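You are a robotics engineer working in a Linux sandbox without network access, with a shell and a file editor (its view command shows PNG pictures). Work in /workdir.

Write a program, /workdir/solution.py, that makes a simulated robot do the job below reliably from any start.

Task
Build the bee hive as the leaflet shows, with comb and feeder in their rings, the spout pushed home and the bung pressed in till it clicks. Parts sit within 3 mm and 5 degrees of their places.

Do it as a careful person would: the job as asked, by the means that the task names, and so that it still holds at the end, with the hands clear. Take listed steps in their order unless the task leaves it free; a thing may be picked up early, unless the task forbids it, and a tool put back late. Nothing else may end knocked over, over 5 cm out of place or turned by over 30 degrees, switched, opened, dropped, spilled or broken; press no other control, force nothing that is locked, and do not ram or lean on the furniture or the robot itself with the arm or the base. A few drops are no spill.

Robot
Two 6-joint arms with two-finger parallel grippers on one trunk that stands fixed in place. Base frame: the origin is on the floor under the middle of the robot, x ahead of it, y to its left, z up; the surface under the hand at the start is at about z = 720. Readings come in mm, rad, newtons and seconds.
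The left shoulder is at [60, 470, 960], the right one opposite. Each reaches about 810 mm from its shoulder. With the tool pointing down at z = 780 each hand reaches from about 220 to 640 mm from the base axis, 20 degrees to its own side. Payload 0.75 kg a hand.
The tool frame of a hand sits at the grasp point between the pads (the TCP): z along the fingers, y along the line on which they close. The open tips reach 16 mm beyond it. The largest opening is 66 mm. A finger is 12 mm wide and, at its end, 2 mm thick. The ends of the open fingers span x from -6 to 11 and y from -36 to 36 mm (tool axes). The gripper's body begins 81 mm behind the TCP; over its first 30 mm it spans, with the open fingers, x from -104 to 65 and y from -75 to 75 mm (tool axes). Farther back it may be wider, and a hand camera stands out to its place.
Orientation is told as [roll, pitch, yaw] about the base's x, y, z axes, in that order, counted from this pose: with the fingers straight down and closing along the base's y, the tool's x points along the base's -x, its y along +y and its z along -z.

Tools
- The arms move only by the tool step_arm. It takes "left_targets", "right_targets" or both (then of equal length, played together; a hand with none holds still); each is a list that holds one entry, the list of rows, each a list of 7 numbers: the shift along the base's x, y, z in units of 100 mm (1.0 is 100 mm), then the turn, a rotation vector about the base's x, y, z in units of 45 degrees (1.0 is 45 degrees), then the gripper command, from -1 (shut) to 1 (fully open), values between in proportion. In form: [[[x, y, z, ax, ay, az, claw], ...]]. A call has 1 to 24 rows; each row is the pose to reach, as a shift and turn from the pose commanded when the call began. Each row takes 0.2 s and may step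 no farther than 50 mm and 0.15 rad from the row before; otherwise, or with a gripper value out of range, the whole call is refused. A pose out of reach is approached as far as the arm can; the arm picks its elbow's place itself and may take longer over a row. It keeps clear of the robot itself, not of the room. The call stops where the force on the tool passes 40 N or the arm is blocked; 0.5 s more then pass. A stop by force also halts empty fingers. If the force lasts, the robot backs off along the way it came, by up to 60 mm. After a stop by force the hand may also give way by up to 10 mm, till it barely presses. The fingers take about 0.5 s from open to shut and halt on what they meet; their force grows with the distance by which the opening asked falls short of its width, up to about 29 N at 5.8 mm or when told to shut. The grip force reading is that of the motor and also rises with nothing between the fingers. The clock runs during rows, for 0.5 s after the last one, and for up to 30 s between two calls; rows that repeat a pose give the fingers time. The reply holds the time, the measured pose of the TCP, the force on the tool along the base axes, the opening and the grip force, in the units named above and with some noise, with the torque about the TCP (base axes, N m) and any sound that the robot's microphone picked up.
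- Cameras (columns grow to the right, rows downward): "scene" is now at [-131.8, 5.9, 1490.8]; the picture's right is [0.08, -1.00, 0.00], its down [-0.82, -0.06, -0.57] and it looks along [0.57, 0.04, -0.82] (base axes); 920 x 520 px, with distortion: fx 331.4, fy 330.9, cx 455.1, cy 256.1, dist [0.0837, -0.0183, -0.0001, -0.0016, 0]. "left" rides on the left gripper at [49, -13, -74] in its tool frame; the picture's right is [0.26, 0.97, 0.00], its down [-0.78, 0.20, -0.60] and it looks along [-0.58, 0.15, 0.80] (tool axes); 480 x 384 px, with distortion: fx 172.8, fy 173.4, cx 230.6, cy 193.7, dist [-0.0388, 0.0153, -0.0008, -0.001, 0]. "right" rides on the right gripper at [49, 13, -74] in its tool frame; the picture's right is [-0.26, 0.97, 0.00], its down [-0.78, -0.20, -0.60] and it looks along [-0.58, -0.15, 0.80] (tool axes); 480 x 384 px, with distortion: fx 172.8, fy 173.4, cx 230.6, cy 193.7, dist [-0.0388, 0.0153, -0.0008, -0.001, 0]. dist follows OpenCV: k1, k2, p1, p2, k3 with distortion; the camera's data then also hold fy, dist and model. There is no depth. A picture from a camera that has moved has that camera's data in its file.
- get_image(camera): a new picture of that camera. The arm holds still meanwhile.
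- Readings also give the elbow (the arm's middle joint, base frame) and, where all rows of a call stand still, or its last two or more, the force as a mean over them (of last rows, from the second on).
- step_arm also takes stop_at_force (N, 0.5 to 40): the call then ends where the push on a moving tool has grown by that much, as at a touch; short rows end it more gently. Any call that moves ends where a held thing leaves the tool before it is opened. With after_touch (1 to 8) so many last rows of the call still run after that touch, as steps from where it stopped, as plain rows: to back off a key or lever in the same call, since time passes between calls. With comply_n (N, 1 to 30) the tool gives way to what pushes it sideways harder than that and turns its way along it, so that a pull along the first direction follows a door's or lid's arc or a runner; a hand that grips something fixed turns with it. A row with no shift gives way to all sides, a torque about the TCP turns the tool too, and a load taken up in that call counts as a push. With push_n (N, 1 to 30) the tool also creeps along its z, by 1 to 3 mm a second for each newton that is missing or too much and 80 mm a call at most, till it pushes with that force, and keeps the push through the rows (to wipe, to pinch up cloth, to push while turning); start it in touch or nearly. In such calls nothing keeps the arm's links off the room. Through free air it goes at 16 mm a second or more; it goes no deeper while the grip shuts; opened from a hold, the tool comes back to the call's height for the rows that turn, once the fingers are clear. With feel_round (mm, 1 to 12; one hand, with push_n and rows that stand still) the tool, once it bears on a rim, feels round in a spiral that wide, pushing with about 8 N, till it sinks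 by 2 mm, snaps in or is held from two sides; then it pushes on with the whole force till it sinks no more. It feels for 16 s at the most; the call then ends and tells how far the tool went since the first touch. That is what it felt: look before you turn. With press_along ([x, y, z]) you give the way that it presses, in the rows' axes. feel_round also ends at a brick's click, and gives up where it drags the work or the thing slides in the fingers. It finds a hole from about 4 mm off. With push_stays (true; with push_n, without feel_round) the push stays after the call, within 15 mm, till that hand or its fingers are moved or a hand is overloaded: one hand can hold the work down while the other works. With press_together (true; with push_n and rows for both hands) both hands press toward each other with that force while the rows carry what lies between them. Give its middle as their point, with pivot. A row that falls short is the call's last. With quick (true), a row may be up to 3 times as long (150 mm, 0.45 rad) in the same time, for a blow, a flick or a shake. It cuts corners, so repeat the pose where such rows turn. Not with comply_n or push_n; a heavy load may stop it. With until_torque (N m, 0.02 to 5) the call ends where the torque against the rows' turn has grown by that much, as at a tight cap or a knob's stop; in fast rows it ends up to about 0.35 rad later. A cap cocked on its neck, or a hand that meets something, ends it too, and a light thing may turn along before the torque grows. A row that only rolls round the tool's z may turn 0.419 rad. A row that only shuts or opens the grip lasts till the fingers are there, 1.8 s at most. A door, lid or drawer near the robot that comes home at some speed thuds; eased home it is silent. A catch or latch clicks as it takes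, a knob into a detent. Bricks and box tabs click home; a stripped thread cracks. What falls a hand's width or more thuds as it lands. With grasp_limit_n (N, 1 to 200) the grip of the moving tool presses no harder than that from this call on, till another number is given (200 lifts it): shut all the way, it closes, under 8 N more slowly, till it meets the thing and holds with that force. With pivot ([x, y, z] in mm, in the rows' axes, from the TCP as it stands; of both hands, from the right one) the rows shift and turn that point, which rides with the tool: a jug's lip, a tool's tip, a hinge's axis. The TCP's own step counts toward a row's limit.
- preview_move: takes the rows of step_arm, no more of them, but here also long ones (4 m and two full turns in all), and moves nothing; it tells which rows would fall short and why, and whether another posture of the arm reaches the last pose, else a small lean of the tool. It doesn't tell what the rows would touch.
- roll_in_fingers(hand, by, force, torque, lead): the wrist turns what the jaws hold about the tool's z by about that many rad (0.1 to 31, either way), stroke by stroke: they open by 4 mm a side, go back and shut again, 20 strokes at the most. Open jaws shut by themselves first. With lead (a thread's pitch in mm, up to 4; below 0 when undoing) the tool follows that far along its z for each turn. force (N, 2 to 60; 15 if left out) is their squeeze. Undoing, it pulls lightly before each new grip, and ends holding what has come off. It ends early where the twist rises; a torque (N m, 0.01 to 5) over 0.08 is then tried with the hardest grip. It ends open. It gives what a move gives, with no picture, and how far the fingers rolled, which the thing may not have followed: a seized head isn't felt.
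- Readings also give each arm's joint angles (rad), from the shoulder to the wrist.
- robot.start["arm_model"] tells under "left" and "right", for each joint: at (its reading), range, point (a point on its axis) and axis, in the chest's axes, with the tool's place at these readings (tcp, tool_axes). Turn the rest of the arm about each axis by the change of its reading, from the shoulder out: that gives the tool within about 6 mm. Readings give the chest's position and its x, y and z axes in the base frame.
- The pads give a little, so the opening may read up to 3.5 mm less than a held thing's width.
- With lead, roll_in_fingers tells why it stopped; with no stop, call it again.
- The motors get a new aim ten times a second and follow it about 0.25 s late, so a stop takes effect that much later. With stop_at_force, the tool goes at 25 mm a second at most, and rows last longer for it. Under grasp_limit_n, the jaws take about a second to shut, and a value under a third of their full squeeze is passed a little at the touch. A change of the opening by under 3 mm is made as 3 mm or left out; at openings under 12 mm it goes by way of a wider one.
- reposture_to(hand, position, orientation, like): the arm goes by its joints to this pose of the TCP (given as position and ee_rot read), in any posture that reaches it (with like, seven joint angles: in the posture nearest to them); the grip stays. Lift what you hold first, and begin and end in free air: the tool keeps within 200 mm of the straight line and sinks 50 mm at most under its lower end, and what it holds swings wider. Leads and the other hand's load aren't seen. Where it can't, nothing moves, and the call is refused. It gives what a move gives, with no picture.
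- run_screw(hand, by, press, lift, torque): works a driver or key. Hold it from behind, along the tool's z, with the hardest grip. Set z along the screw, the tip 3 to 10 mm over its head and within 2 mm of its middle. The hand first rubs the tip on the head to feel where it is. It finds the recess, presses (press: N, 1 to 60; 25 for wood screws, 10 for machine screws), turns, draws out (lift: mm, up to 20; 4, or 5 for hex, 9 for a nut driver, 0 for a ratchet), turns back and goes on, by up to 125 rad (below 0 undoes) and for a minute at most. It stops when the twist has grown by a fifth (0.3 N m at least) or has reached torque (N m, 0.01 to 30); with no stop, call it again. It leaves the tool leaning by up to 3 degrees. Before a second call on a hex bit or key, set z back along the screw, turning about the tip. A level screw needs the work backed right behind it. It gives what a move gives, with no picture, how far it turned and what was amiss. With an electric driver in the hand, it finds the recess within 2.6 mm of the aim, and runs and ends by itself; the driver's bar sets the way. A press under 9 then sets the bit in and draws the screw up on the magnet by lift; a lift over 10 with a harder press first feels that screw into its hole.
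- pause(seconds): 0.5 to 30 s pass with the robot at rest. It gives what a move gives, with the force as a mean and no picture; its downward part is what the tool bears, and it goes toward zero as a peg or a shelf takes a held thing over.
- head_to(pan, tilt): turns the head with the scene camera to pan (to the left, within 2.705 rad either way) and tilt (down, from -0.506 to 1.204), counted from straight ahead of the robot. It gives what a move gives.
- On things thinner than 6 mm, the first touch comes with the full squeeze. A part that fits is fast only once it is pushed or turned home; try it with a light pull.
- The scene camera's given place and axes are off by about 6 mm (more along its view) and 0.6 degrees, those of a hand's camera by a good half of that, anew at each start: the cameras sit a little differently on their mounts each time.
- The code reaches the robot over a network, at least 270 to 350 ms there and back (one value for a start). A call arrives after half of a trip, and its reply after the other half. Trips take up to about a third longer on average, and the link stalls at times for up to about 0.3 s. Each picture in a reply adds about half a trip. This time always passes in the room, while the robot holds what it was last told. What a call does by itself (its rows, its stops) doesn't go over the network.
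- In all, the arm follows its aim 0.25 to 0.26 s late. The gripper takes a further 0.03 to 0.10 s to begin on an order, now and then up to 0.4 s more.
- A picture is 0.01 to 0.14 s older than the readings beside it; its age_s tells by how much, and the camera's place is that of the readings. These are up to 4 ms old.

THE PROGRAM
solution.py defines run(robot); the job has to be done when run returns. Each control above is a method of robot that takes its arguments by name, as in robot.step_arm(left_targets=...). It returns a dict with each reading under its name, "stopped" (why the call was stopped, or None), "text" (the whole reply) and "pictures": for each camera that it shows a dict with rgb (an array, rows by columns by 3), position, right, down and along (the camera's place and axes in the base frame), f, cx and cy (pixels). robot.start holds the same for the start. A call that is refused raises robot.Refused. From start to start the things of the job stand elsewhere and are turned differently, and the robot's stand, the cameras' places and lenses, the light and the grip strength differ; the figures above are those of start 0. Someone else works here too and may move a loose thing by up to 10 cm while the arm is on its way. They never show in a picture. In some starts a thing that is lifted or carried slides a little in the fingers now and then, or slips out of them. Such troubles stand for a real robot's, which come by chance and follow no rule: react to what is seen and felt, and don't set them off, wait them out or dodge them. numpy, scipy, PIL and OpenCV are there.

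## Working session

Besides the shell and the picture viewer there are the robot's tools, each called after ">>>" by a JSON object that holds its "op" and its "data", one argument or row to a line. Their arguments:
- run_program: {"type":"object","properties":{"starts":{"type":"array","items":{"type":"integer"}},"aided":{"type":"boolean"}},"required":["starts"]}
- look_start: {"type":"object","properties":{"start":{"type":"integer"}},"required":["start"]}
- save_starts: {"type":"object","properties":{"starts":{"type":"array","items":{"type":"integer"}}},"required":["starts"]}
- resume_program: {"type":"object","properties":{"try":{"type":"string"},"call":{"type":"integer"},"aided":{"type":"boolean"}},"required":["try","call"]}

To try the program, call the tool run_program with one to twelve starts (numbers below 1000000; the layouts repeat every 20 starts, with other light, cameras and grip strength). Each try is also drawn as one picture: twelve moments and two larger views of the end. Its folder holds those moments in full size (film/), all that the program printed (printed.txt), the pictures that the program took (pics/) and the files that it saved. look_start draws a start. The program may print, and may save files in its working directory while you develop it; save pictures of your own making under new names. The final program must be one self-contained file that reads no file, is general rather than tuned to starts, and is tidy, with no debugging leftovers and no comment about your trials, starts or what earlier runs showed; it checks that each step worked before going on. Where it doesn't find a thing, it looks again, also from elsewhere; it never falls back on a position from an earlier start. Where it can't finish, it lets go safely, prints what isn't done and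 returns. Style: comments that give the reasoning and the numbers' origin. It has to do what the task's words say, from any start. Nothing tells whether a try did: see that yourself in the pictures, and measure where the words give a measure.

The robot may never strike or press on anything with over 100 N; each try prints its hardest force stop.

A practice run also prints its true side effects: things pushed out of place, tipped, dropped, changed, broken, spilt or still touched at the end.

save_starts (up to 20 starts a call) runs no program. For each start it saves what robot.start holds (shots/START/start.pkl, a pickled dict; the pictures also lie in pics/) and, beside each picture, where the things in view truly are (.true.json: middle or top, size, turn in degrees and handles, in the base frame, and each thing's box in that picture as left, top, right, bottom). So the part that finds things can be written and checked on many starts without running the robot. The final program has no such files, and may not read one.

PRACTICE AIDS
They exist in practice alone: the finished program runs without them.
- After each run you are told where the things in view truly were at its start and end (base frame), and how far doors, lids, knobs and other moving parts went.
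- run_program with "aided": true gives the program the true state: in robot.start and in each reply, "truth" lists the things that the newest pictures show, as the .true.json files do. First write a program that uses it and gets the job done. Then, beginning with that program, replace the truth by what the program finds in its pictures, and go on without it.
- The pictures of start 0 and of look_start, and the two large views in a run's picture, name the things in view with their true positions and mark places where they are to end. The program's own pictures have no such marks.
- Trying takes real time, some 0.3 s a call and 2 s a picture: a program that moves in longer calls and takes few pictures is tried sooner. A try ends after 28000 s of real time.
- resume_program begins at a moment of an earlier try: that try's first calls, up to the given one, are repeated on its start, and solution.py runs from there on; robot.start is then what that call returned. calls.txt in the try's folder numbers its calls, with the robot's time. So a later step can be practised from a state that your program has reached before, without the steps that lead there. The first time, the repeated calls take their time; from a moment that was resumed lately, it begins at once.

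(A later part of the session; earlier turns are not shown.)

View /workdir/dev/v_comb.png

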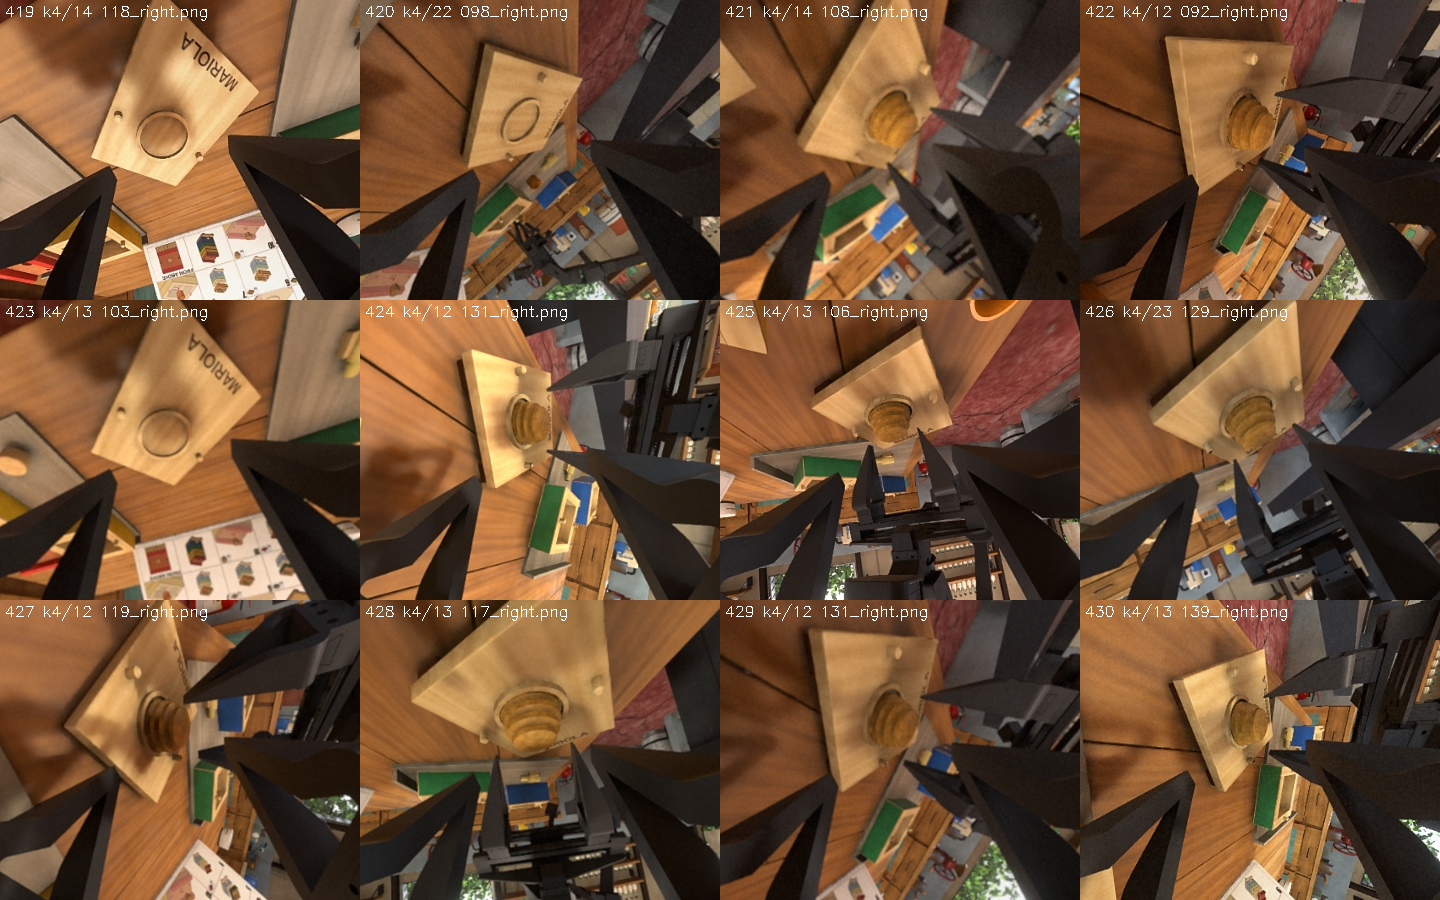

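View /workdir/dev/v_feeder.png

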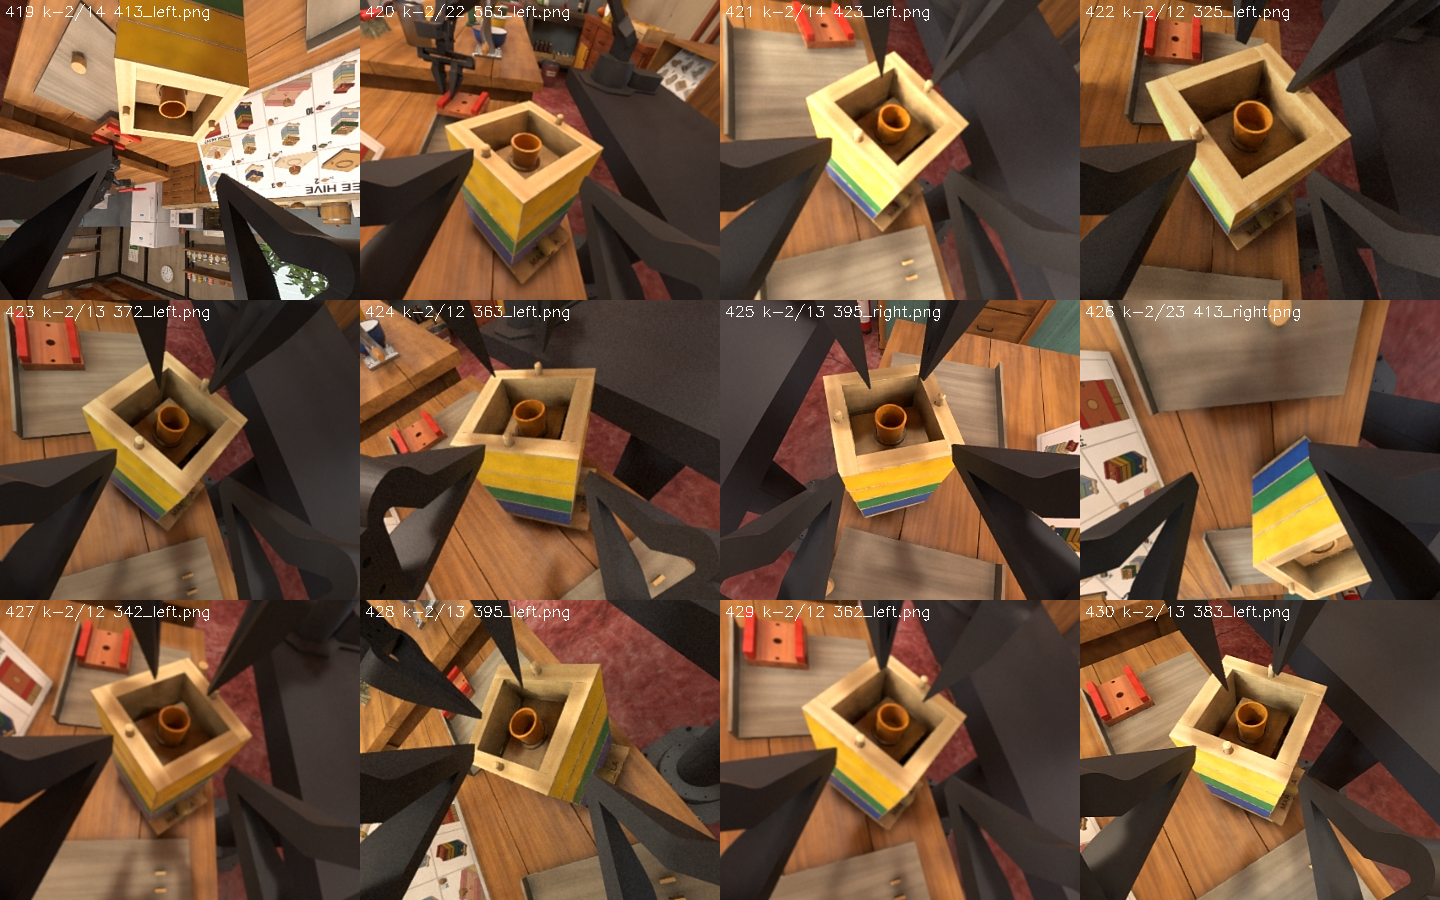

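```bash
cd /workdir/dev; cat > t1.py <<'E'
import glob,cv2,numpy as np,os
def before(st,n,k=1):
    fs=[f for f in sorted(glob.glob(f'/workdir/runs/057_start{st}/pics/*.png')) if int(os.path.basename(f)[:3])<n]
    return fs[-k]
items=[(419,153,1),(420,249,1),(423,135,1),(425,354,3),(425,354,2),(425,354,1),(425,398,2),(425,398,1),(430,263,3),(430,263,2),(430,263,1),(430,245,1)]
tiles=[]
for st,n,k in items:
    f=before(st,n,k); im=cv2.imread(f); im=cv2.resize(im[0:300,60:420],(360,300)); cv2.putText(im,f'{st} {os.path.basename(f)}',(4,16),0,.5,(255,255,255),1); tiles.append(im)
cv2.imwrite('v.png',np.vstack([np.hstack(tiles[i:i+4]) for i in range(0,len(tiles),4)]))
E
python3 t1.py; grep -n -i "stop\|force" ../runs/057_start430/calls.txt | head; sed -n 225,250p ../runs/057_start430/calls.txt | tr '\n' ';'; echo; ls ../runs/057_start430/pics | grep png | awk -F_ '$1>=225 && $1<=265' | tr '\n' ' '; ls ../runs/057_start430
```

```text
225 522.5 s step_arm;226 522.8 s get_image;227 527.2 s step_arm;228 527.5 s get_image;229 530.2 s step_arm;230 530.6 s get_image;231 533.2 s step_arm;232 535.1 s step_arm;233 536.8 s step_arm;234 538.6 s step_arm;235 538.9 s get_image;236 544.3 s step_arm;237 544.7 s get_image;238 549.2 s step_arm;239 549.6 s get_image;240 550.4 s get_image;241 552.4 s step_arm;242 552.9 s get_image;243 555.9 s step_arm;244 561.6 s step_arm;245 563.4 s step_arm;246 563.8 s get_image;247 566.5 s step_arm;248 568.4 s step_arm;249 568.7 s get_image;250 569.9 s get_image;
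225_right.png 228_left.png 229_right.png 232_right.png 245_scene.png 247_left.png 250_left.png 261_left.png 263_scene.png 265_left.png calls.txt
film
film.png
pics
printed.txt
solution.py
```

View /workdir/dev/v.png

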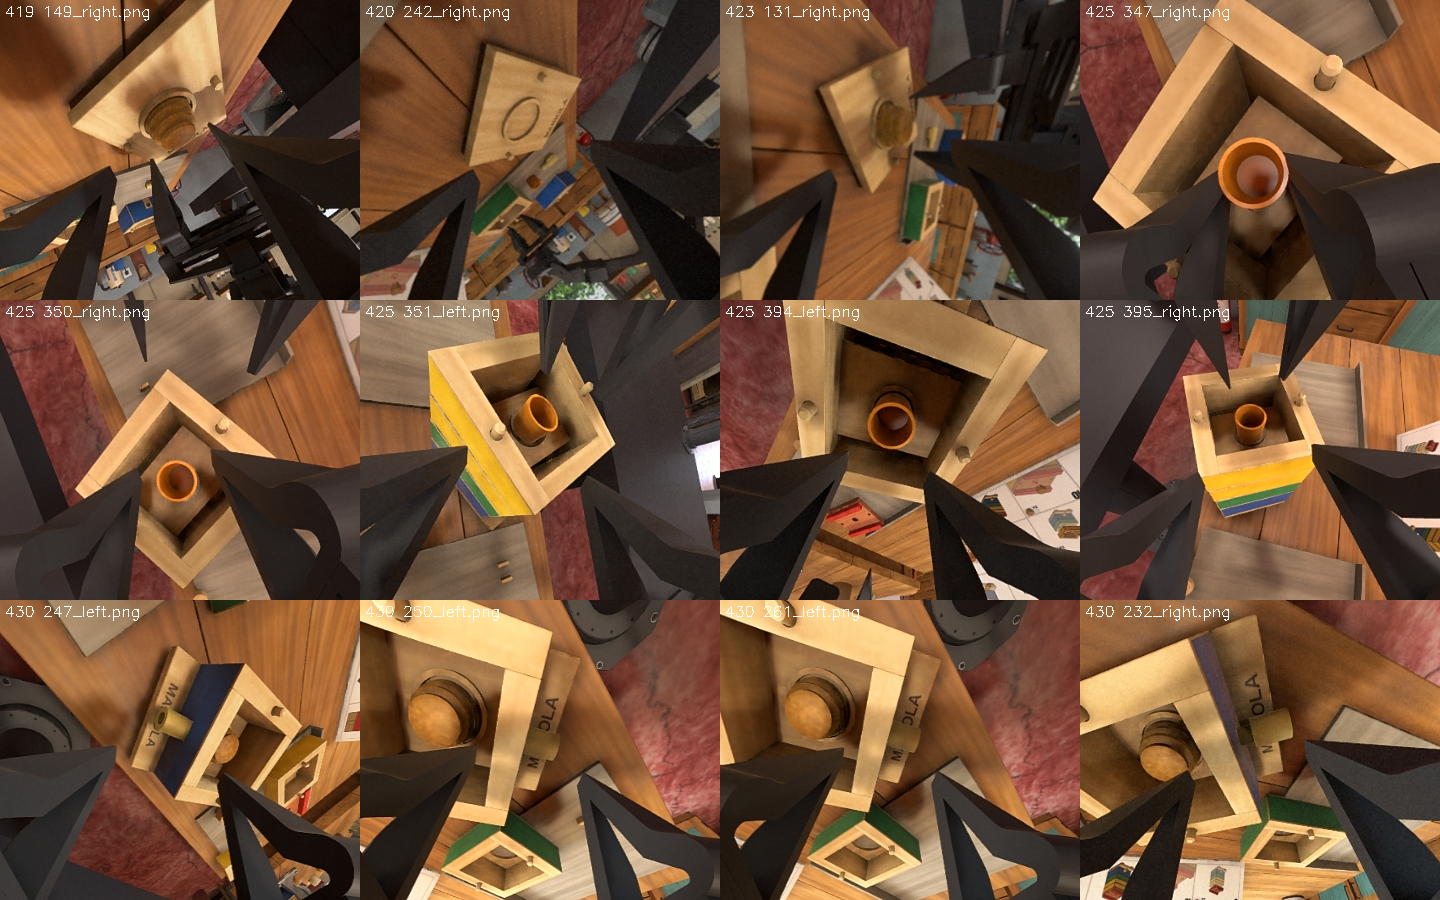

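```bash
cd /workdir/dev; sed -i 's/^items=.*/items=[(420,307,2),(420,307,1),(420,351,2),(420,351,1)]/' t1.py; python3 t1.py; python3 mk.py 9; sed -n '/def settle/,/def wiggle/p' ../src/f_rig.py
```

```text
    def settle(self, side, T, point, tolerance=(0.7, 0.7, 2), axes=np.eye(3)):
        """Brings a point that rides on the tool to where it is with the tool at T.

        The tolerances hold along the given axes. Every move of the three big joints
        ends about a millimetre at random, so as few of them as possible take part,
        and the wrist does the rest at the price of a slight tilt.
        """
        scale = np.r_[tolerance, [0.6 * DEG] * 3]
        turned = np.kron(np.eye(2), axes.T) / scale[:, None]
        aim = apply(T @ inv(self.world.pose(side)), point)
        on_tool = apply(inv(T), aim)
        for _ in range(3):
            now, q = self.world.pose(side), self.world.joints(side)
            error = turned @ np.r_[aim - apply(now, on_tool), rotvec(T[:3, :3] @ now[:3, :3].T)]
            if np.abs(error).max() < 1:
                return True
            J = turned @ jacobian(side, q, apply(now, on_tool))
            options = []
            for big in itertools.product((False, True), repeat=3):
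                used = np.array(big + (True,) * 3)
                step = np.zeros(6)
                step[used] = np.linalg.lstsq(J[:, used], error, rcond=None)[0]
                options.append((norm(error - J @ step) ** 2 + 1.0 * sum(big), step))
            self.drive(side, [q + min(options, key=first)[1]], hold=1)
        return False

    def wiggle(self, side, poses, point, strokes):
```

View /workdir/dev/v.png

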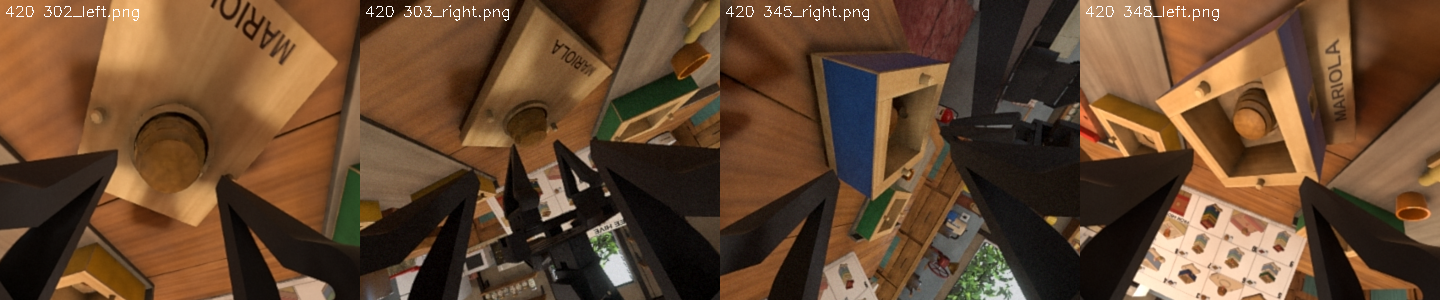

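>>> {"op": "run_program", "data": {
  "starts": [425],
  "aided": true
}}

```text
start 425: the program ran to its end; ended at 708 s after 320 calls; force stops 0; side effects: none; picture: runs/058_start425/film.png
truly, at the start (base frame, mm): hive floor middle [498.0, 43.0, 738.0], turned 75.0 degrees; wax comb middle [595.0, 417.0, 744.0], turned -156.0 degrees; blue brood frame middle [400.0, 468.0, 762.0], turned -135.0 degrees; entrance spout middle [401.0, 228.0, 739.0], turned -87.0 degrees; green riser frame middle [538.0, 265.0, 756.0], turned 149.0 degrees; yellow honey frame middle [527.0, -134.0, 753.0], turned 161.0 degrees; yellow honey frame middle [375.0, -378.0, 753.0], turned 118.0 degrees; orange feeder middle [352.0, -78.0, 742.0], turned 75.0 degrees; hive lid middle [563.0, -319.0, 744.0], turned 75.0 degrees; cork bung middle [342.0, -177.0, 742.0], turned 104.0 degrees; honey board middle [493.0, -222.0, 735.0], turned -90.0 degrees; brood board middle [484.0, 308.0, 735.0], turned -87.0 degrees
truly, at the end (base frame, mm): hive floor middle [404.0, 55.0, 738.0], turned -147.0 degrees; blue brood frame middle [412.0, 43.0, 781.0], turned -147.0 degrees; entrance spout middle [374.0, 100.0, 768.0], turned -147.0 degrees; green riser frame middle [411.0, 43.0, 834.0], turned -146.0 degrees; yellow honey frame middle [411.0, 44.0, 876.0], turned -146.0 degrees; yellow honey frame middle [412.0, 44.0, 916.0], turned 34.0 degrees; orange feeder middle [412.0, 44.0, 910.0], turned 35.0 degrees; hive lid middle [563.0, -319.0, 744.0], turned 75.0 degrees; cork bung middle [342.0, -177.0, 742.0], turned 104.0 degrees; corn mill crank middle [510.0, -629.0, 905.0], turned to -0.0 degrees (shut 0.0, open 360.0); brood board middle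 [484.0, 308.0, 735.0], turned -86.0 degrees
truly, parts that move: corn mill crank turns from 0 (shut) to 360 (open) degrees: -0 at the start, -0 to -0 on the way, -0 at the end
real 1075 s, cpu 86 s, calls 320 | [320]   search scene bung [(0.35, [346.0, -177.0, 724.0], 1), (0.34, [346.0, -178.0, 724.0], 1)]
```

```bash
cd /workdir; cp dev/final_040.py solution.py; cd dev; cat ../runs/057_start425/pics/351_left.json | head -c 900; echo; ./n.sh 058_start425 280 320 all | cut -c1-150; ls ../runs/057_start425/pics | grep png | awk -F_ '$1>=306 && $1<=398' | tr '\n' ' '
```

```text
{"position": [489.1, 112.1, 1044.6], "right": [-0.8745, 0.1371, 0.4654], "down": [0.0928, 0.9888, -0.117], "along": [-0.4762, -0.0592, -0.8774], "f": 172.8, "cx": 230.6, "cy": 193.7, "fy": 173.4, "dist": [-0.0388, 0.0153, -0.0008, -0.001, 0], "model": "radial", "age_s": 0.106}
[280]   settle left True [ 0.  -1.4 -1. ]
[281]   settle left True [ 1.   1.1 -1.4]
[282] grip left (0, 200) 32.30 31.90
[284]   track left feeder ok met 0.67 sc 0.33 sh 0.93 chi 1 r [0.9 0.1 1.1] [ 0.1 -0.5  1.5]
[286]   track right second yellow frame ok met 0.58 sc 0.66 sh 0.97 chi 0 r [ 0.6  0.3 -0.1] [-0.   0.   0.1]
[286]   track right first yellow frame ok met 0.49 sc 0.02 sh 0.21 chi 8 r [ 0.3  1.  -2.3] [-0.2 -2.1 -0.5]
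[286]   track right green frame ok met 0.60 sc 0.03 sh 0.22 chi 3 r [0.4 0.3 1.9] [-1.  -0.5 -0.5]
[286] SETBACK no clear way for the left arm
[290]   track right second yellow frame ok met 0.52 sc 0.65 sh 0.90 chi 1 r [-0.5  0.2 -0.4] [-0.1 -0.1  0.1]
[290]   track right first yellow frame ok met 0.39 sc 0.03 sh 0.31 chi 5 r [ 0.4  1.  -2.6] [ 1.2 -0.9 -0.4]
[290]   track right green frame ok met 0.63 sc 0.05 sh 0.37 chi 4 r [-0.3  0.   0.3] [-0.8  0.7 -0.5]
[291]   track left second yellow frame ok met 0.59 sc 0.66 sh 0.67 chi 2 r [ 0.3 -0.7  0.3] [0.1 0.1 0.2]
[291]   track left feeder ok met 0.68 sc 0.43 sh 0.92 chi 0 r [-0.1  0.1  0.1] [ 0.1 -0.2  0.1]
[292]   track right second yellow frame ok met 0.51 sc 0.63 sh 0.90 chi 1 r [ 0.3  0.2 -0.2] [-0.1  0.2  0.3]
[292]   track right first yellow frame ok met 0.39 sc 0.03 sh 0.30 chi 6 r [ 0.5  0.4 -3. ] [-0.4 -0.9 -0.4]
[292]   track right green frame ok met 0.56 sc 0.05 sh 0.37 chi 2 r [ 0.2 -0.1 -1.4] [-0.4 -0.4 -0.3]
[292]   track right feeder ok met 0.64 sc 0.24 sh 0.66 chi 1 r [-1.   0.7 -0.2] [ 0.1 -0.7  0. ]
[294]   track right second yellow frame ok met 0.51 sc 0.59 sh 0.77 chi 4 r [ 0.6  0.4 -0. ] [-0.1  0.1  0.3]
[294]   track right first yellow frame ok met 0.43 sc 0.03 sh 0.29 chi 5 r [ 0.1  0.1 -3.1] [-0.4 -0.9 -0.4]
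[294]   track right green frame ok met 0.59 sc 0.05 sh 0.37 chi 2 r [-0.9 -0.4 -0.6] [-0.6  0.4 -0.2]
[294]   track right feeder ok met 0.68 sc 0.43 sh 0.66 chi 0 r [ 0.5 -0.1  0.4] [-0.  -0.2  0. ]
[295]   to_go feeder [ 0.2 -0.8  1. ]
[296]   to_go feeder [-0.5 -0.1  0.2]
[297]   track right second yellow frame ok met 0.49 sc 0.58 sh 0.76 chi 0 r [ 0.5  0.3 -0.2] [-0.1  0.1  0.3]
[297]   track right first yellow frame ok met 0.40 sc 0.03 sh 0.29 chi 4 r [ 0.3  0.5 -2.9] [ 0.1 -0.7 -0.4]
[297]   track right green frame ok met 0.59 sc 0.05 sh 0.37 chi 2 r [-0.3 -0.3 -0.7] [-0.5  0.2 -0.4]
[297]   track right feeder ok met 0.71 sc 0.47 sh 0.67 chi 0 r [ 0.1  0.5 -0.4] [0.5 0.  0.1]
[297]   miss feeder [-0.3 -0.5  0.2] 0.07
[298]   track left second yellow frame ok met 0.57 sc 0.14 sh 0.26 chi 0 r [-0.3 -0.2 -0.2] [ 0.1  0.  -0.2]
[298]   track left feeder ok met 0.71 sc 0.33 sh 0.92 chi 0 r [ 0.3 -0.  -0.2] [0.  0.  0.1]
[301]   settle left False [-0.9  0.2  0.1]
[302]   track left second yellow frame ok met 0.56 sc 0.14 sh 0.27 chi 0 r [0.  0.1 0.2] [ 0.1  0.1 -0.3]
[302]   track left feeder ok met 0.69 sc 0.31 sh 0.92 chi 0 r [ 0.5 -0.1 -0.2] [-0.2 -0.6 -0.7]
[303]   track right second yellow frame ok met 0.51 sc 0.61 sh 0.74 chi 1 r [ 0.1  0.7 -0.3] [-0.  -0.   0.1]
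[303]   track right first yellow frame ok met 0.41 sc 0.03 sh 0.29 chi 4 r [ 0.4  0.4 -2.9] [-0.  -0.8 -0.1]
[303]   track right green frame ok met 0.58 sc 0.05 sh 0.37 chi 2 r [ 0.2 -0.3 -1. ] [-0.6 -0.2 -0.1]
[303]   track right feeder ok met 0.67 sc 0.47 sh 0.66 chi 1 r [-0.3  0.   0.4] [-0.  -0.7  0.1]
[306]   settle left False [0.2 0.1 0.3]
[307]   track left second yellow frame ok met 0.59 sc 0.13 sh 0.27 chi 0 r [0.  0.1 0.1] [ 0.1 -0.1  0.1]
[307]   track left feeder ok met 0.69 sc 0.29 sh 0.91 chi 0 r [ 0.6 -0.2 -0.3] [-0.1 -0.2 -1.7]
[308]   track right second yellow frame ok met 0.48 sc 0.61 sh 0.73 chi 1 r [ 0.1  0.5 -0.2] [-0.1 -0.   0.1]
[308]   track right first yellow frame ok met 0.41 sc 0.03 sh 0.29 chi 4 r [ 0.2  0.2 -3.1] [-0.4 -0.7 -0.2]
[308]   track right green frame ok met 0.59 sc 0.05 sh 0.37 chi 1 r [-0.2 -0.3 -1.9] [-0.3 -0.1 -0.1]
[308]   track right feeder ok met 0.74 sc 0.45 sh 0.66 chi 0 r [ 0.2 -0.7  0.3] [-0.3 -0.5 -0. ]
[311]   settle left False [ 0.   0.8 -1.2]
[312]   track left second yellow frame ok met 0.61 sc 0.14 sh 0.26 chi 0 r [-0.3  0.1 -0.1] [ 0.1 -0.1  0.2]
[312]   track left feeder ok met 0.71 sc 0.33 sh 0.92 chi 0 r [ 0.6 -0.2 -0.3] [-0.1 -0.   0.7]
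[313]   track right second yellow frame ok met 0.50 sc 0.60 sh 0.75 chi 1 r [ 0.3  0.1 -0. ] [-0.1  0.1  0.2]
[313]   track right first yellow frame ok met 0.45 sc 0.03 sh 0.29 chi 4 r [ 0.2  0.2 -3. ] [-0.4 -0.6 -0.3]
[313]   track right green frame ok met 0.59 sc 0.05 sh 0.37 chi 2 r [-0.2 -0.5 -3. ] [-0.5 -0.4 -0.2]
[313]   track right feeder ok met 0.72 sc 0.48 sh 0.65 chi 0 r [ 0.1  0.9 -0.5] [ 0.5 -0.6  0.1]
[314] grip left (45.8,) 46.20 0.10
[316]   track left second yellow frame ok met 0.64 sc 0.65 sh 0.63 chi 0 r [-0.1 -0.2 -0.1] [ 0.1  0.2 -0.1]
[316]   track left feeder ok met 0.73 sc 0.53 sh 1.00 chi 0 r [ 0.8 -0.8 -0.2] [ 0.1  0.4 -0. ]
[317]   track right second yellow frame ok met 0.49 sc 0.61 sh 0.87 chi 1 r [-0.1  0.4  0. ] [-0.1  0.   0.2]
[317]   track right first yellow frame ok met 0.46 sc 0.03 sh 0.29 chi 3 r [ 0.3  0.  -2.5] [-0.3 -0.8 -0.3]
[317]   track right green frame ok met 0.57 sc 0.05 sh 0.37 chi 1 r [ 0.1 -0.2 -0.5] [-0.4 -0.3 -0.1]
[317]   track right feeder ok met 0.79 sc 0.54 sh 1.00 chi 1 r [-0.7  0.3 -0.1] [ 0.1 -0.3  1.1]
[317]   miss feeder [-0.2 -0.   0.8] 0.14
306_scene.png 308_right.png 317_right.png 319_left.png 322_right.png 323_left.png 325_left.png 330_left.png 331_right.png 335_left.png 336_right.png 341_left.png 342_right.png 346_left.png 347_right.png 350_right.png 351_left.png 354_scene.png 356_right.png 359_left.png 365_left.png 367_right.png 369_left.png 370_right.png 373_right.png 376_right.png 377_left.png 380_left.png 381_right.png 385_left.png 386_right.png 390_left.png 391_right.png 394_left.png 395_right.png 398_scene.png 
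```

```bash
cd /workdir/dev; cat > m12.py <<'E'
"""m12.py: the feeder's pose in the top frame, from the pictures alone"""
from lib import *
def load(f,cast=None):
    d=json.load(open(f[:-4]+'.json')); cam=os.path.basename(f)[4:-4]
    p=Picture(cam,dict(d,rgb=cv2.imread(f)[:,:,::-1])); p.prepare(cast); return p
FAR=Solids([(shift(0,0,-900),[box(0,1,0,1,0,1)])])
def fit(f,F):
    cam=os.path.basename(f)[4:-4]; c=load(sorted(glob.glob(os.path.dirname(f)+f'/*_{cam}.png'))[0]).cast
    p=load(f,c); s=Sight(p,HONEY_FRAME,FAR); T=inv(p.told)@F
    doubt=spread(5,3,inv(T))+spread(2,1)
    fits=[s.fit(U,4*doubt) for U in [T]+s.hunt(T,doubt,30)]
    T=max(fits,key=lambda r:r[3]); met=T[3]; T=T[0]
    s=Sight(p,SHAPES['feeder'],Solids([(T,HONEY_FRAME.solids)])); S=T@shift(0,0,5)
    d=spread(2.5,(7,7,.1)); r=max((s.fit(U,d) for U in [S]+s.hunt(S,d,5)),key=lambda r:r[3])
    x=twist(inv(S)@r[0]); return r[1],r[1]@x+r[2],met,r[3],x
def measure(d,files,centre,yaw):
    F=shift(*centre,891)@turn(Z,yaw); I=np.linalg.inv(spread(5,(15,15,.1))); b=np.zeros(6); out=[]
    for f in files:
        i,v,m,m2,x=fit(f,F); I=I+i; b=b+v; out.append(f'{os.path.basename(f)[:-4]} {m:.2f}/{m2:.2f}')
    x=np.linalg.solve(I,b); mid=x[:3]+np.cross(x[3:],14*Z)
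    print(d[-3:],'middle off',mid.round(1),'tilt %.1f'%(norm(x[3:5])/DEG),out)
if __name__=='__main__':
  tops={419:((417,-42),-145,402),420:((410,50),-142,550),421:((399,-46),-149,427),422:((411,-28),-144,None),423:((412,-24),-144,376),424:((371,-66),-145,None),425:((398,37),27,398),427:((420,-45),36,None),428:((410,-106),-144,398),429:((421,-24),-143,None),430:((402,-20),-146,386)}
  for st,(c,yaw,n) in tops.items():
    d=f'/workdir/runs/057_start{st}'; fs=sorted(glob.glob(d+'/pics/*.png')); num=lambda f:int(os.path.basename(f)[:3])
    n=n or [num(f) for f in fs if 'scene' in f][-2]
    measure(d,[f for f in fs if num(f)<n][-2:],c,yaw)
    if st==425:
        for k in (331,337,343,348,352): measure(d,[f for f in fs if num(f)<=k][-2:],c,yaw)
E
python3 m12.py
```

```text
419 middle off [-1.4 -0.4  0.5] tilt 0.3 ['398_right 0.52/0.82', '399_left 0.55/0.74']
420 middle off [0.1 0.3 0.3] tilt 0.6 ['546_left 0.44/0.55', '547_right 0.43/0.59']
421 middle off [-1.2 -1.2  0.2] tilt 0.7 ['422_right 0.40/0.43', '423_left 0.43/0.45']
422 middle off [-0.3 -0.5  0.5] tilt 0.1 ['324_right 0.52/0.71', '325_left 0.41/0.67']
423 middle off [ 0.7 -0.4  0.5] tilt 0.4 ['371_right 0.41/0.52', '372_left 0.49/0.61']
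424 middle off [ 0.2 -1.3  0.3] tilt 0.2 ['362_right 0.48/0.71', '363_left 0.48/0.57']
425 middle off [-0.6 -1.2  0.8] tilt 0.4 ['394_left 0.33/0.75', '395_right 0.43/0.78']
425 middle off [2.4 0.5 2.3] tilt 2.4 ['330_left 0.27/0.66', '331_right 0.38/0.24']
425 middle off [2.5 0.4 5.8] tilt 3.7 ['335_left 0.30/0.69', '336_right 0.37/0.76']
425 middle off [2.5 0.8 3.4] tilt 3.3 ['341_left 0.27/0.66', '342_right 0.38/0.73']
425 middle off [2.1 0.9 4.8] tilt 0.3 ['346_left 0.46/0.68', '347_right 0.39/0.75']
425 middle off [2.8 0.1 2.6] tilt 11.0 ['350_right 0.43/0.74', '351_left 0.53/0.73']
427 middle off [-0.4  1.1 -0.2] tilt 0.2 ['341_right 0.48/0.61', '342_left 0.42/0.36']
428 middle off [0.4 0.4 0.3] tilt 0.7 ['394_right 0.45/0.62', '395_left 0.45/0.67']
429 middle off [ 2.1 -1.6  3.2] tilt 0.8 ['361_right 0.44/0.47', '362_left 0.27/0.44']
430 middle off [-0.1  0.4  0.6] tilt 0.1 ['382_right 0.48/0.76', '383_left 0.57/0.79']
```

```bash
cd /workdir/dev; cat > t1.py <<'E'
from m12 import *
d='/workdir/runs/057_start429'; fs=sorted(glob.glob(d+'/pics/*.png')); num=lambda f:int(os.path.basename(f)[:3])
print([os.path.basename(f) for f in fs if 335<num(f)<380])
tiles=[]
sel=[f for f in fs if 355<num(f)<385 and 'scene' not in f][:6]
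for f in sel:
    cam=os.path.basename(f)[4:-4]; c=load(sorted(glob.glob(d+f'/pics/*_{cam}.png'))[0]).cast
    p=load(f,c); s=Sight(p,HONEY_FRAME,FAR); T=inv(p.told)@shift(421,-24,891)@turn(Z,-143)
    doubt=spread(5,3,inv(T))+spread(2,1); best=(T,0,0,0); rng=np.random.default_rng(1)
    for k in range(8):
        U0=T@nudge(np.linalg.cholesky(doubt)@rng.standard_normal(6)*(k>0))
        for U in s.hunt(U0,doubt,30):
            r=s.fit(U,4*doubt); r=s.fit(r[0],4*doubt)
            if r[3]>best[3]: best=r
    T=best[0]; s2=Sight(p,SHAPES['feeder'],Solids([(T,HONEY_FRAME.solids)])); S=T@shift(0,0,5)
    dd=spread(2.5,(7,7,.1)); r=max((s2.fit(U,dd) for U in [S]+s2.hunt(S,dd,5)),key=lambda r:r[3])
    print(os.path.basename(f),round(best[3],2),round(r[3],2),twist(inv(S)@r[0])[:3].round(1),(twist(inv(S)@r[0])[3:]/DEG).round(1))
    c=p.pixels(apply(S,14*Z)); h=55; k=360/2/h; M=np.array([[k,0,180-c[0]*k],[0,k,180-c[1]*k]])
    im=cv2.warpAffine((255*(p.rgb[:,:,::-1]/255)**.65).astype(np.uint8),M,(360,360),flags=cv2.INTER_CUBIC); pl=im.copy()
    for si,U,col in ((s,T,(0,255,0)),(s2,S,(255,255,0))):
        for u in p.pixels(apply(U,si.edges(U)[0][:,:3])): cv2.circle(im,tuple(int(round(x*8)) for x in M@np.r_[u,1]),9,col,-1,cv2.LINE_AA,3)
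    cv2.putText(pl,os.path.basename(f),(4,16),0,.5,(255,255,255),1); tiles+=[pl,im]
while len(tiles)%4: tiles.append(tiles[0]*0)
cv2.imwrite('v.png',np.vstack([np.hstack(tiles[i:i+4]) for i in range(0,len(tiles),4)]))
E
python3 t1.py
```

```text
['336_right.png', '338_left.png', '341_right.png', '342_left.png', '344_left.png', '347_left.png', '348_right.png', '352_left.png', '353_right.png', '357_left.png', '358_right.png', '361_right.png', '362_left.png', '366_scene.png', '368_right.png', '374_right.png', '376_left.png', '379_right.png']
357_left.png 0.37 0.3 [0.8 0.5 1.2] [-1.6  1.1 -0.4]
358_right.png 0.3 0.44 [ 0.6 -0.8  1.4] [ 0. -1. -0.]
361_right.png 0.44 0.48 [ 0.5 -0.4  0.1] [ 1.4  0.1 -0.2]
362_left.png 0.45 0.44 [-0.3 -0.8  1.9] [ 0.9 -1.5 -0. ]
368_right.png 0.24 0 [0. 0. 0.] [0. 0. 0.]
374_right.png 0.28 0.17 [ 2.1  0.8 -5.6] [-3.3  1.2  0.4]
```

View /workdir/dev/v.png

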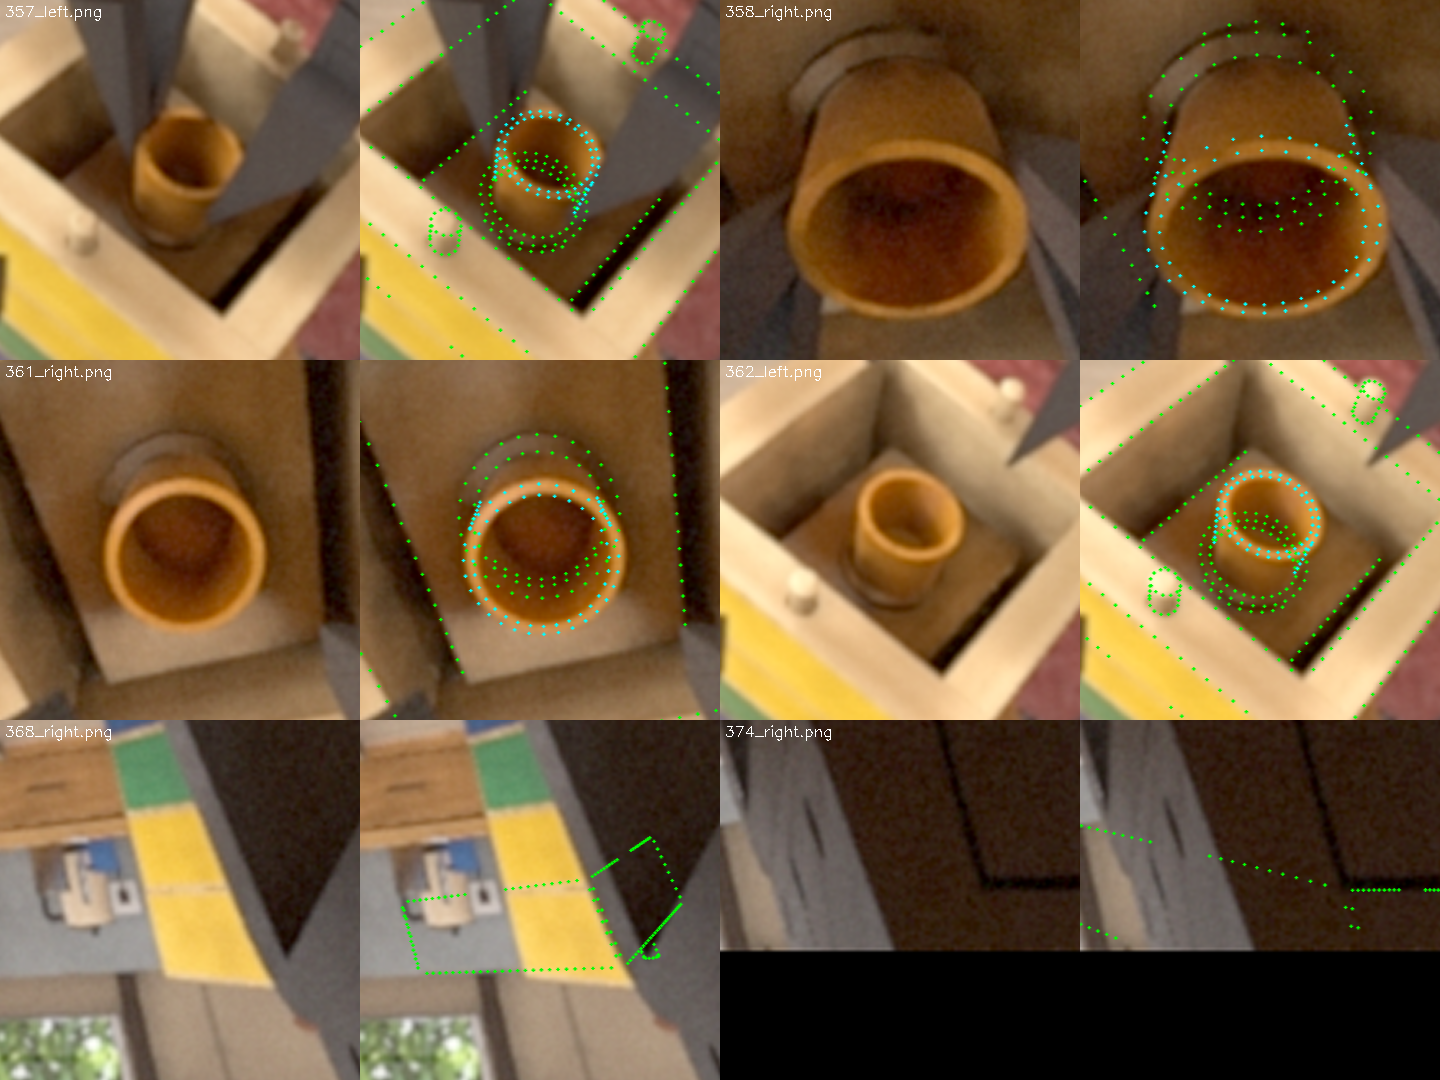

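```bash
cd /workdir/dev; cat > t1.py <<'E'
from m12 import *
d='/workdir/runs/057_start425'; fs=sorted(glob.glob(d+'/pics/*.png')); num=lambda f:int(os.path.basename(f)[:3])
tiles=[]
sel=[f for f in fs if 321<num(f)<352 and 'scene' not in f]
for f in sel:
    cam=os.path.basename(f)[4:-4]; c=load(sorted(glob.glob(d+f'/pics/*_{cam}.png'))[0]).cast
    p=load(f,c); s=Sight(p,HONEY_FRAME,FAR); T=inv(p.told)@shift(398,37,891)@turn(Z,27)
    doubt=spread(5,3,inv(T))+spread(2,1); best=(T,0,0,0); rng=np.random.default_rng(1)
    for k in range(8):
        U0=T@nudge(np.linalg.cholesky(doubt)@rng.standard_normal(6)*(k>0))
        for U in s.hunt(U0,doubt,30):
            r=s.fit(U,4*doubt); r=s.fit(r[0],4*doubt)
            if r[3]>best[3]: best=r
    T=best[0]; s2=Sight(p,SHAPES['feeder'],Solids([(T,HONEY_FRAME.solids)])); S=T@shift(0,0,5)
    dd=spread(3.5,(7,7,.1)); r=max((s2.fit(U,dd) for U in [S]+s2.hunt(S,dd,12)+s2.hunt(S@shift(0,0,8),dd,12)),key=lambda r:r[3])
    print(os.path.basename(f),round(best[3],2),round(r[3],2),twist(inv(S)@r[0])[:3].round(1),(twist(inv(S)@r[0])[3:]/DEG).round(1))
    c=p.pixels(apply(S,14*Z)); h=50; k=300/2/h; M=np.array([[k,0,150-c[0]*k],[0,k,150-c[1]*k]])
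    im=cv2.warpAffine((255*(p.rgb[:,:,::-1]/255)**.65).astype(np.uint8),M,(300,300),flags=cv2.INTER_CUBIC)
    for si,U,col in ((s2,S,(255,255,0)),):
        for u in p.pixels(apply(U,si.edges(U)[0][::2,:3])): cv2.circle(im,tuple(int(round(x*8)) for x in M@np.r_[u,1]),8,col,-1,cv2.LINE_AA,3)
    cv2.putText(im,os.path.basename(f),(4,16),0,.5,(255,255,255),1); tiles+=[im]
while len(tiles)%5: tiles.append(tiles[0]*0)
cv2.imwrite('v.png',np.vstack([np.hstack(tiles[i:i+5]) for i in range(0,len(tiles),5)]))
E
python3 t1.py; awk '$1>=298 && $1<=335' ../runs/057_start425/calls.txt | tr '\n' ';'
```

```text
322_right.png 0.4 0.25 [-0.9  7.6 11.4] [-5.9 -2.  -0.5]
323_left.png 0.53 0.4 [13.7  1.5 -5.1] [-1.   5.1  2.7]
325_left.png 0.45 0.52 [-8.7  0.8 -0.6] [2.7 4.6 2.5]
330_left.png 0.44 0.66 [0.2 0.3 1.8] [-3.   3.7  0.6]
331_right.png 0.38 0.48 [5.7 5.9 5.3] [11.6 -7.6 -0.6]
335_left.png 0.45 0.7 [0.8 0.1 3.6] [-1.   1.3  0. ]
336_right.png 0.37 0.53 [-3.7  2.7  7.2] [ 6.5 13.5  0.3]
341_left.png 0.46 0.67 [ 1.1 -0.3  4.2] [-0.7  0.6 -0. ]
342_right.png 0.38 0.73 [ 1.7 -0.2  4.9] [-1.   0.7  0.2]
346_left.png 0.46 0.69 [1.5 0.7 4.3] [-0.2  0.4 -0.2]
347_right.png 0.39 0.72 [-0.6  2.4  4.2] [3.3 6.1 1.4]
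350_right.png 0.44 0.79 [4.9 1.  2.2] [  1.9 -10.1  -0. ]
351_left.png 0.53 0.75 [ 4.4 -0.1  2. ] [ -0.2 -10.5   3.2]
298 660.0 s step_arm;299 661.4 s step_arm;300 661.7 s get_image;301 662.4 s get_image;302 664.3 s step_arm;303 665.7 s step_arm;304 667.2 s step_arm;305 667.5 s get_image;306 668.2 s get_image;307 670.1 s step_arm;308 672.6 s step_arm;309 672.9 s get_image;310 673.9 s get_image;311 678.5 s step_arm;312 682.9 s step_arm;313 683.2 s get_image;314 688.1 s step_arm;315 688.4 s get_image;316 693.9 s step_arm;317 698.1 s step_arm;318 698.5 s get_image;319 700.9 s step_arm;320 702.3 s step_arm;321 704.3 s step_arm;322 705.9 s step_arm;323 707.8 s step_arm;324 708.1 s get_image;325 713.8 s step_arm;326 714.1 s get_image;327 717.6 s step_arm;328 718.0 s get_image;329 719.1 s get_image;330 723.2 s step_arm;331 723.5 s get_image;332 726.1 s step_arm;333 727.5 s step_arm;334 727.8 s get_image;335 728.9 s get_image;
```

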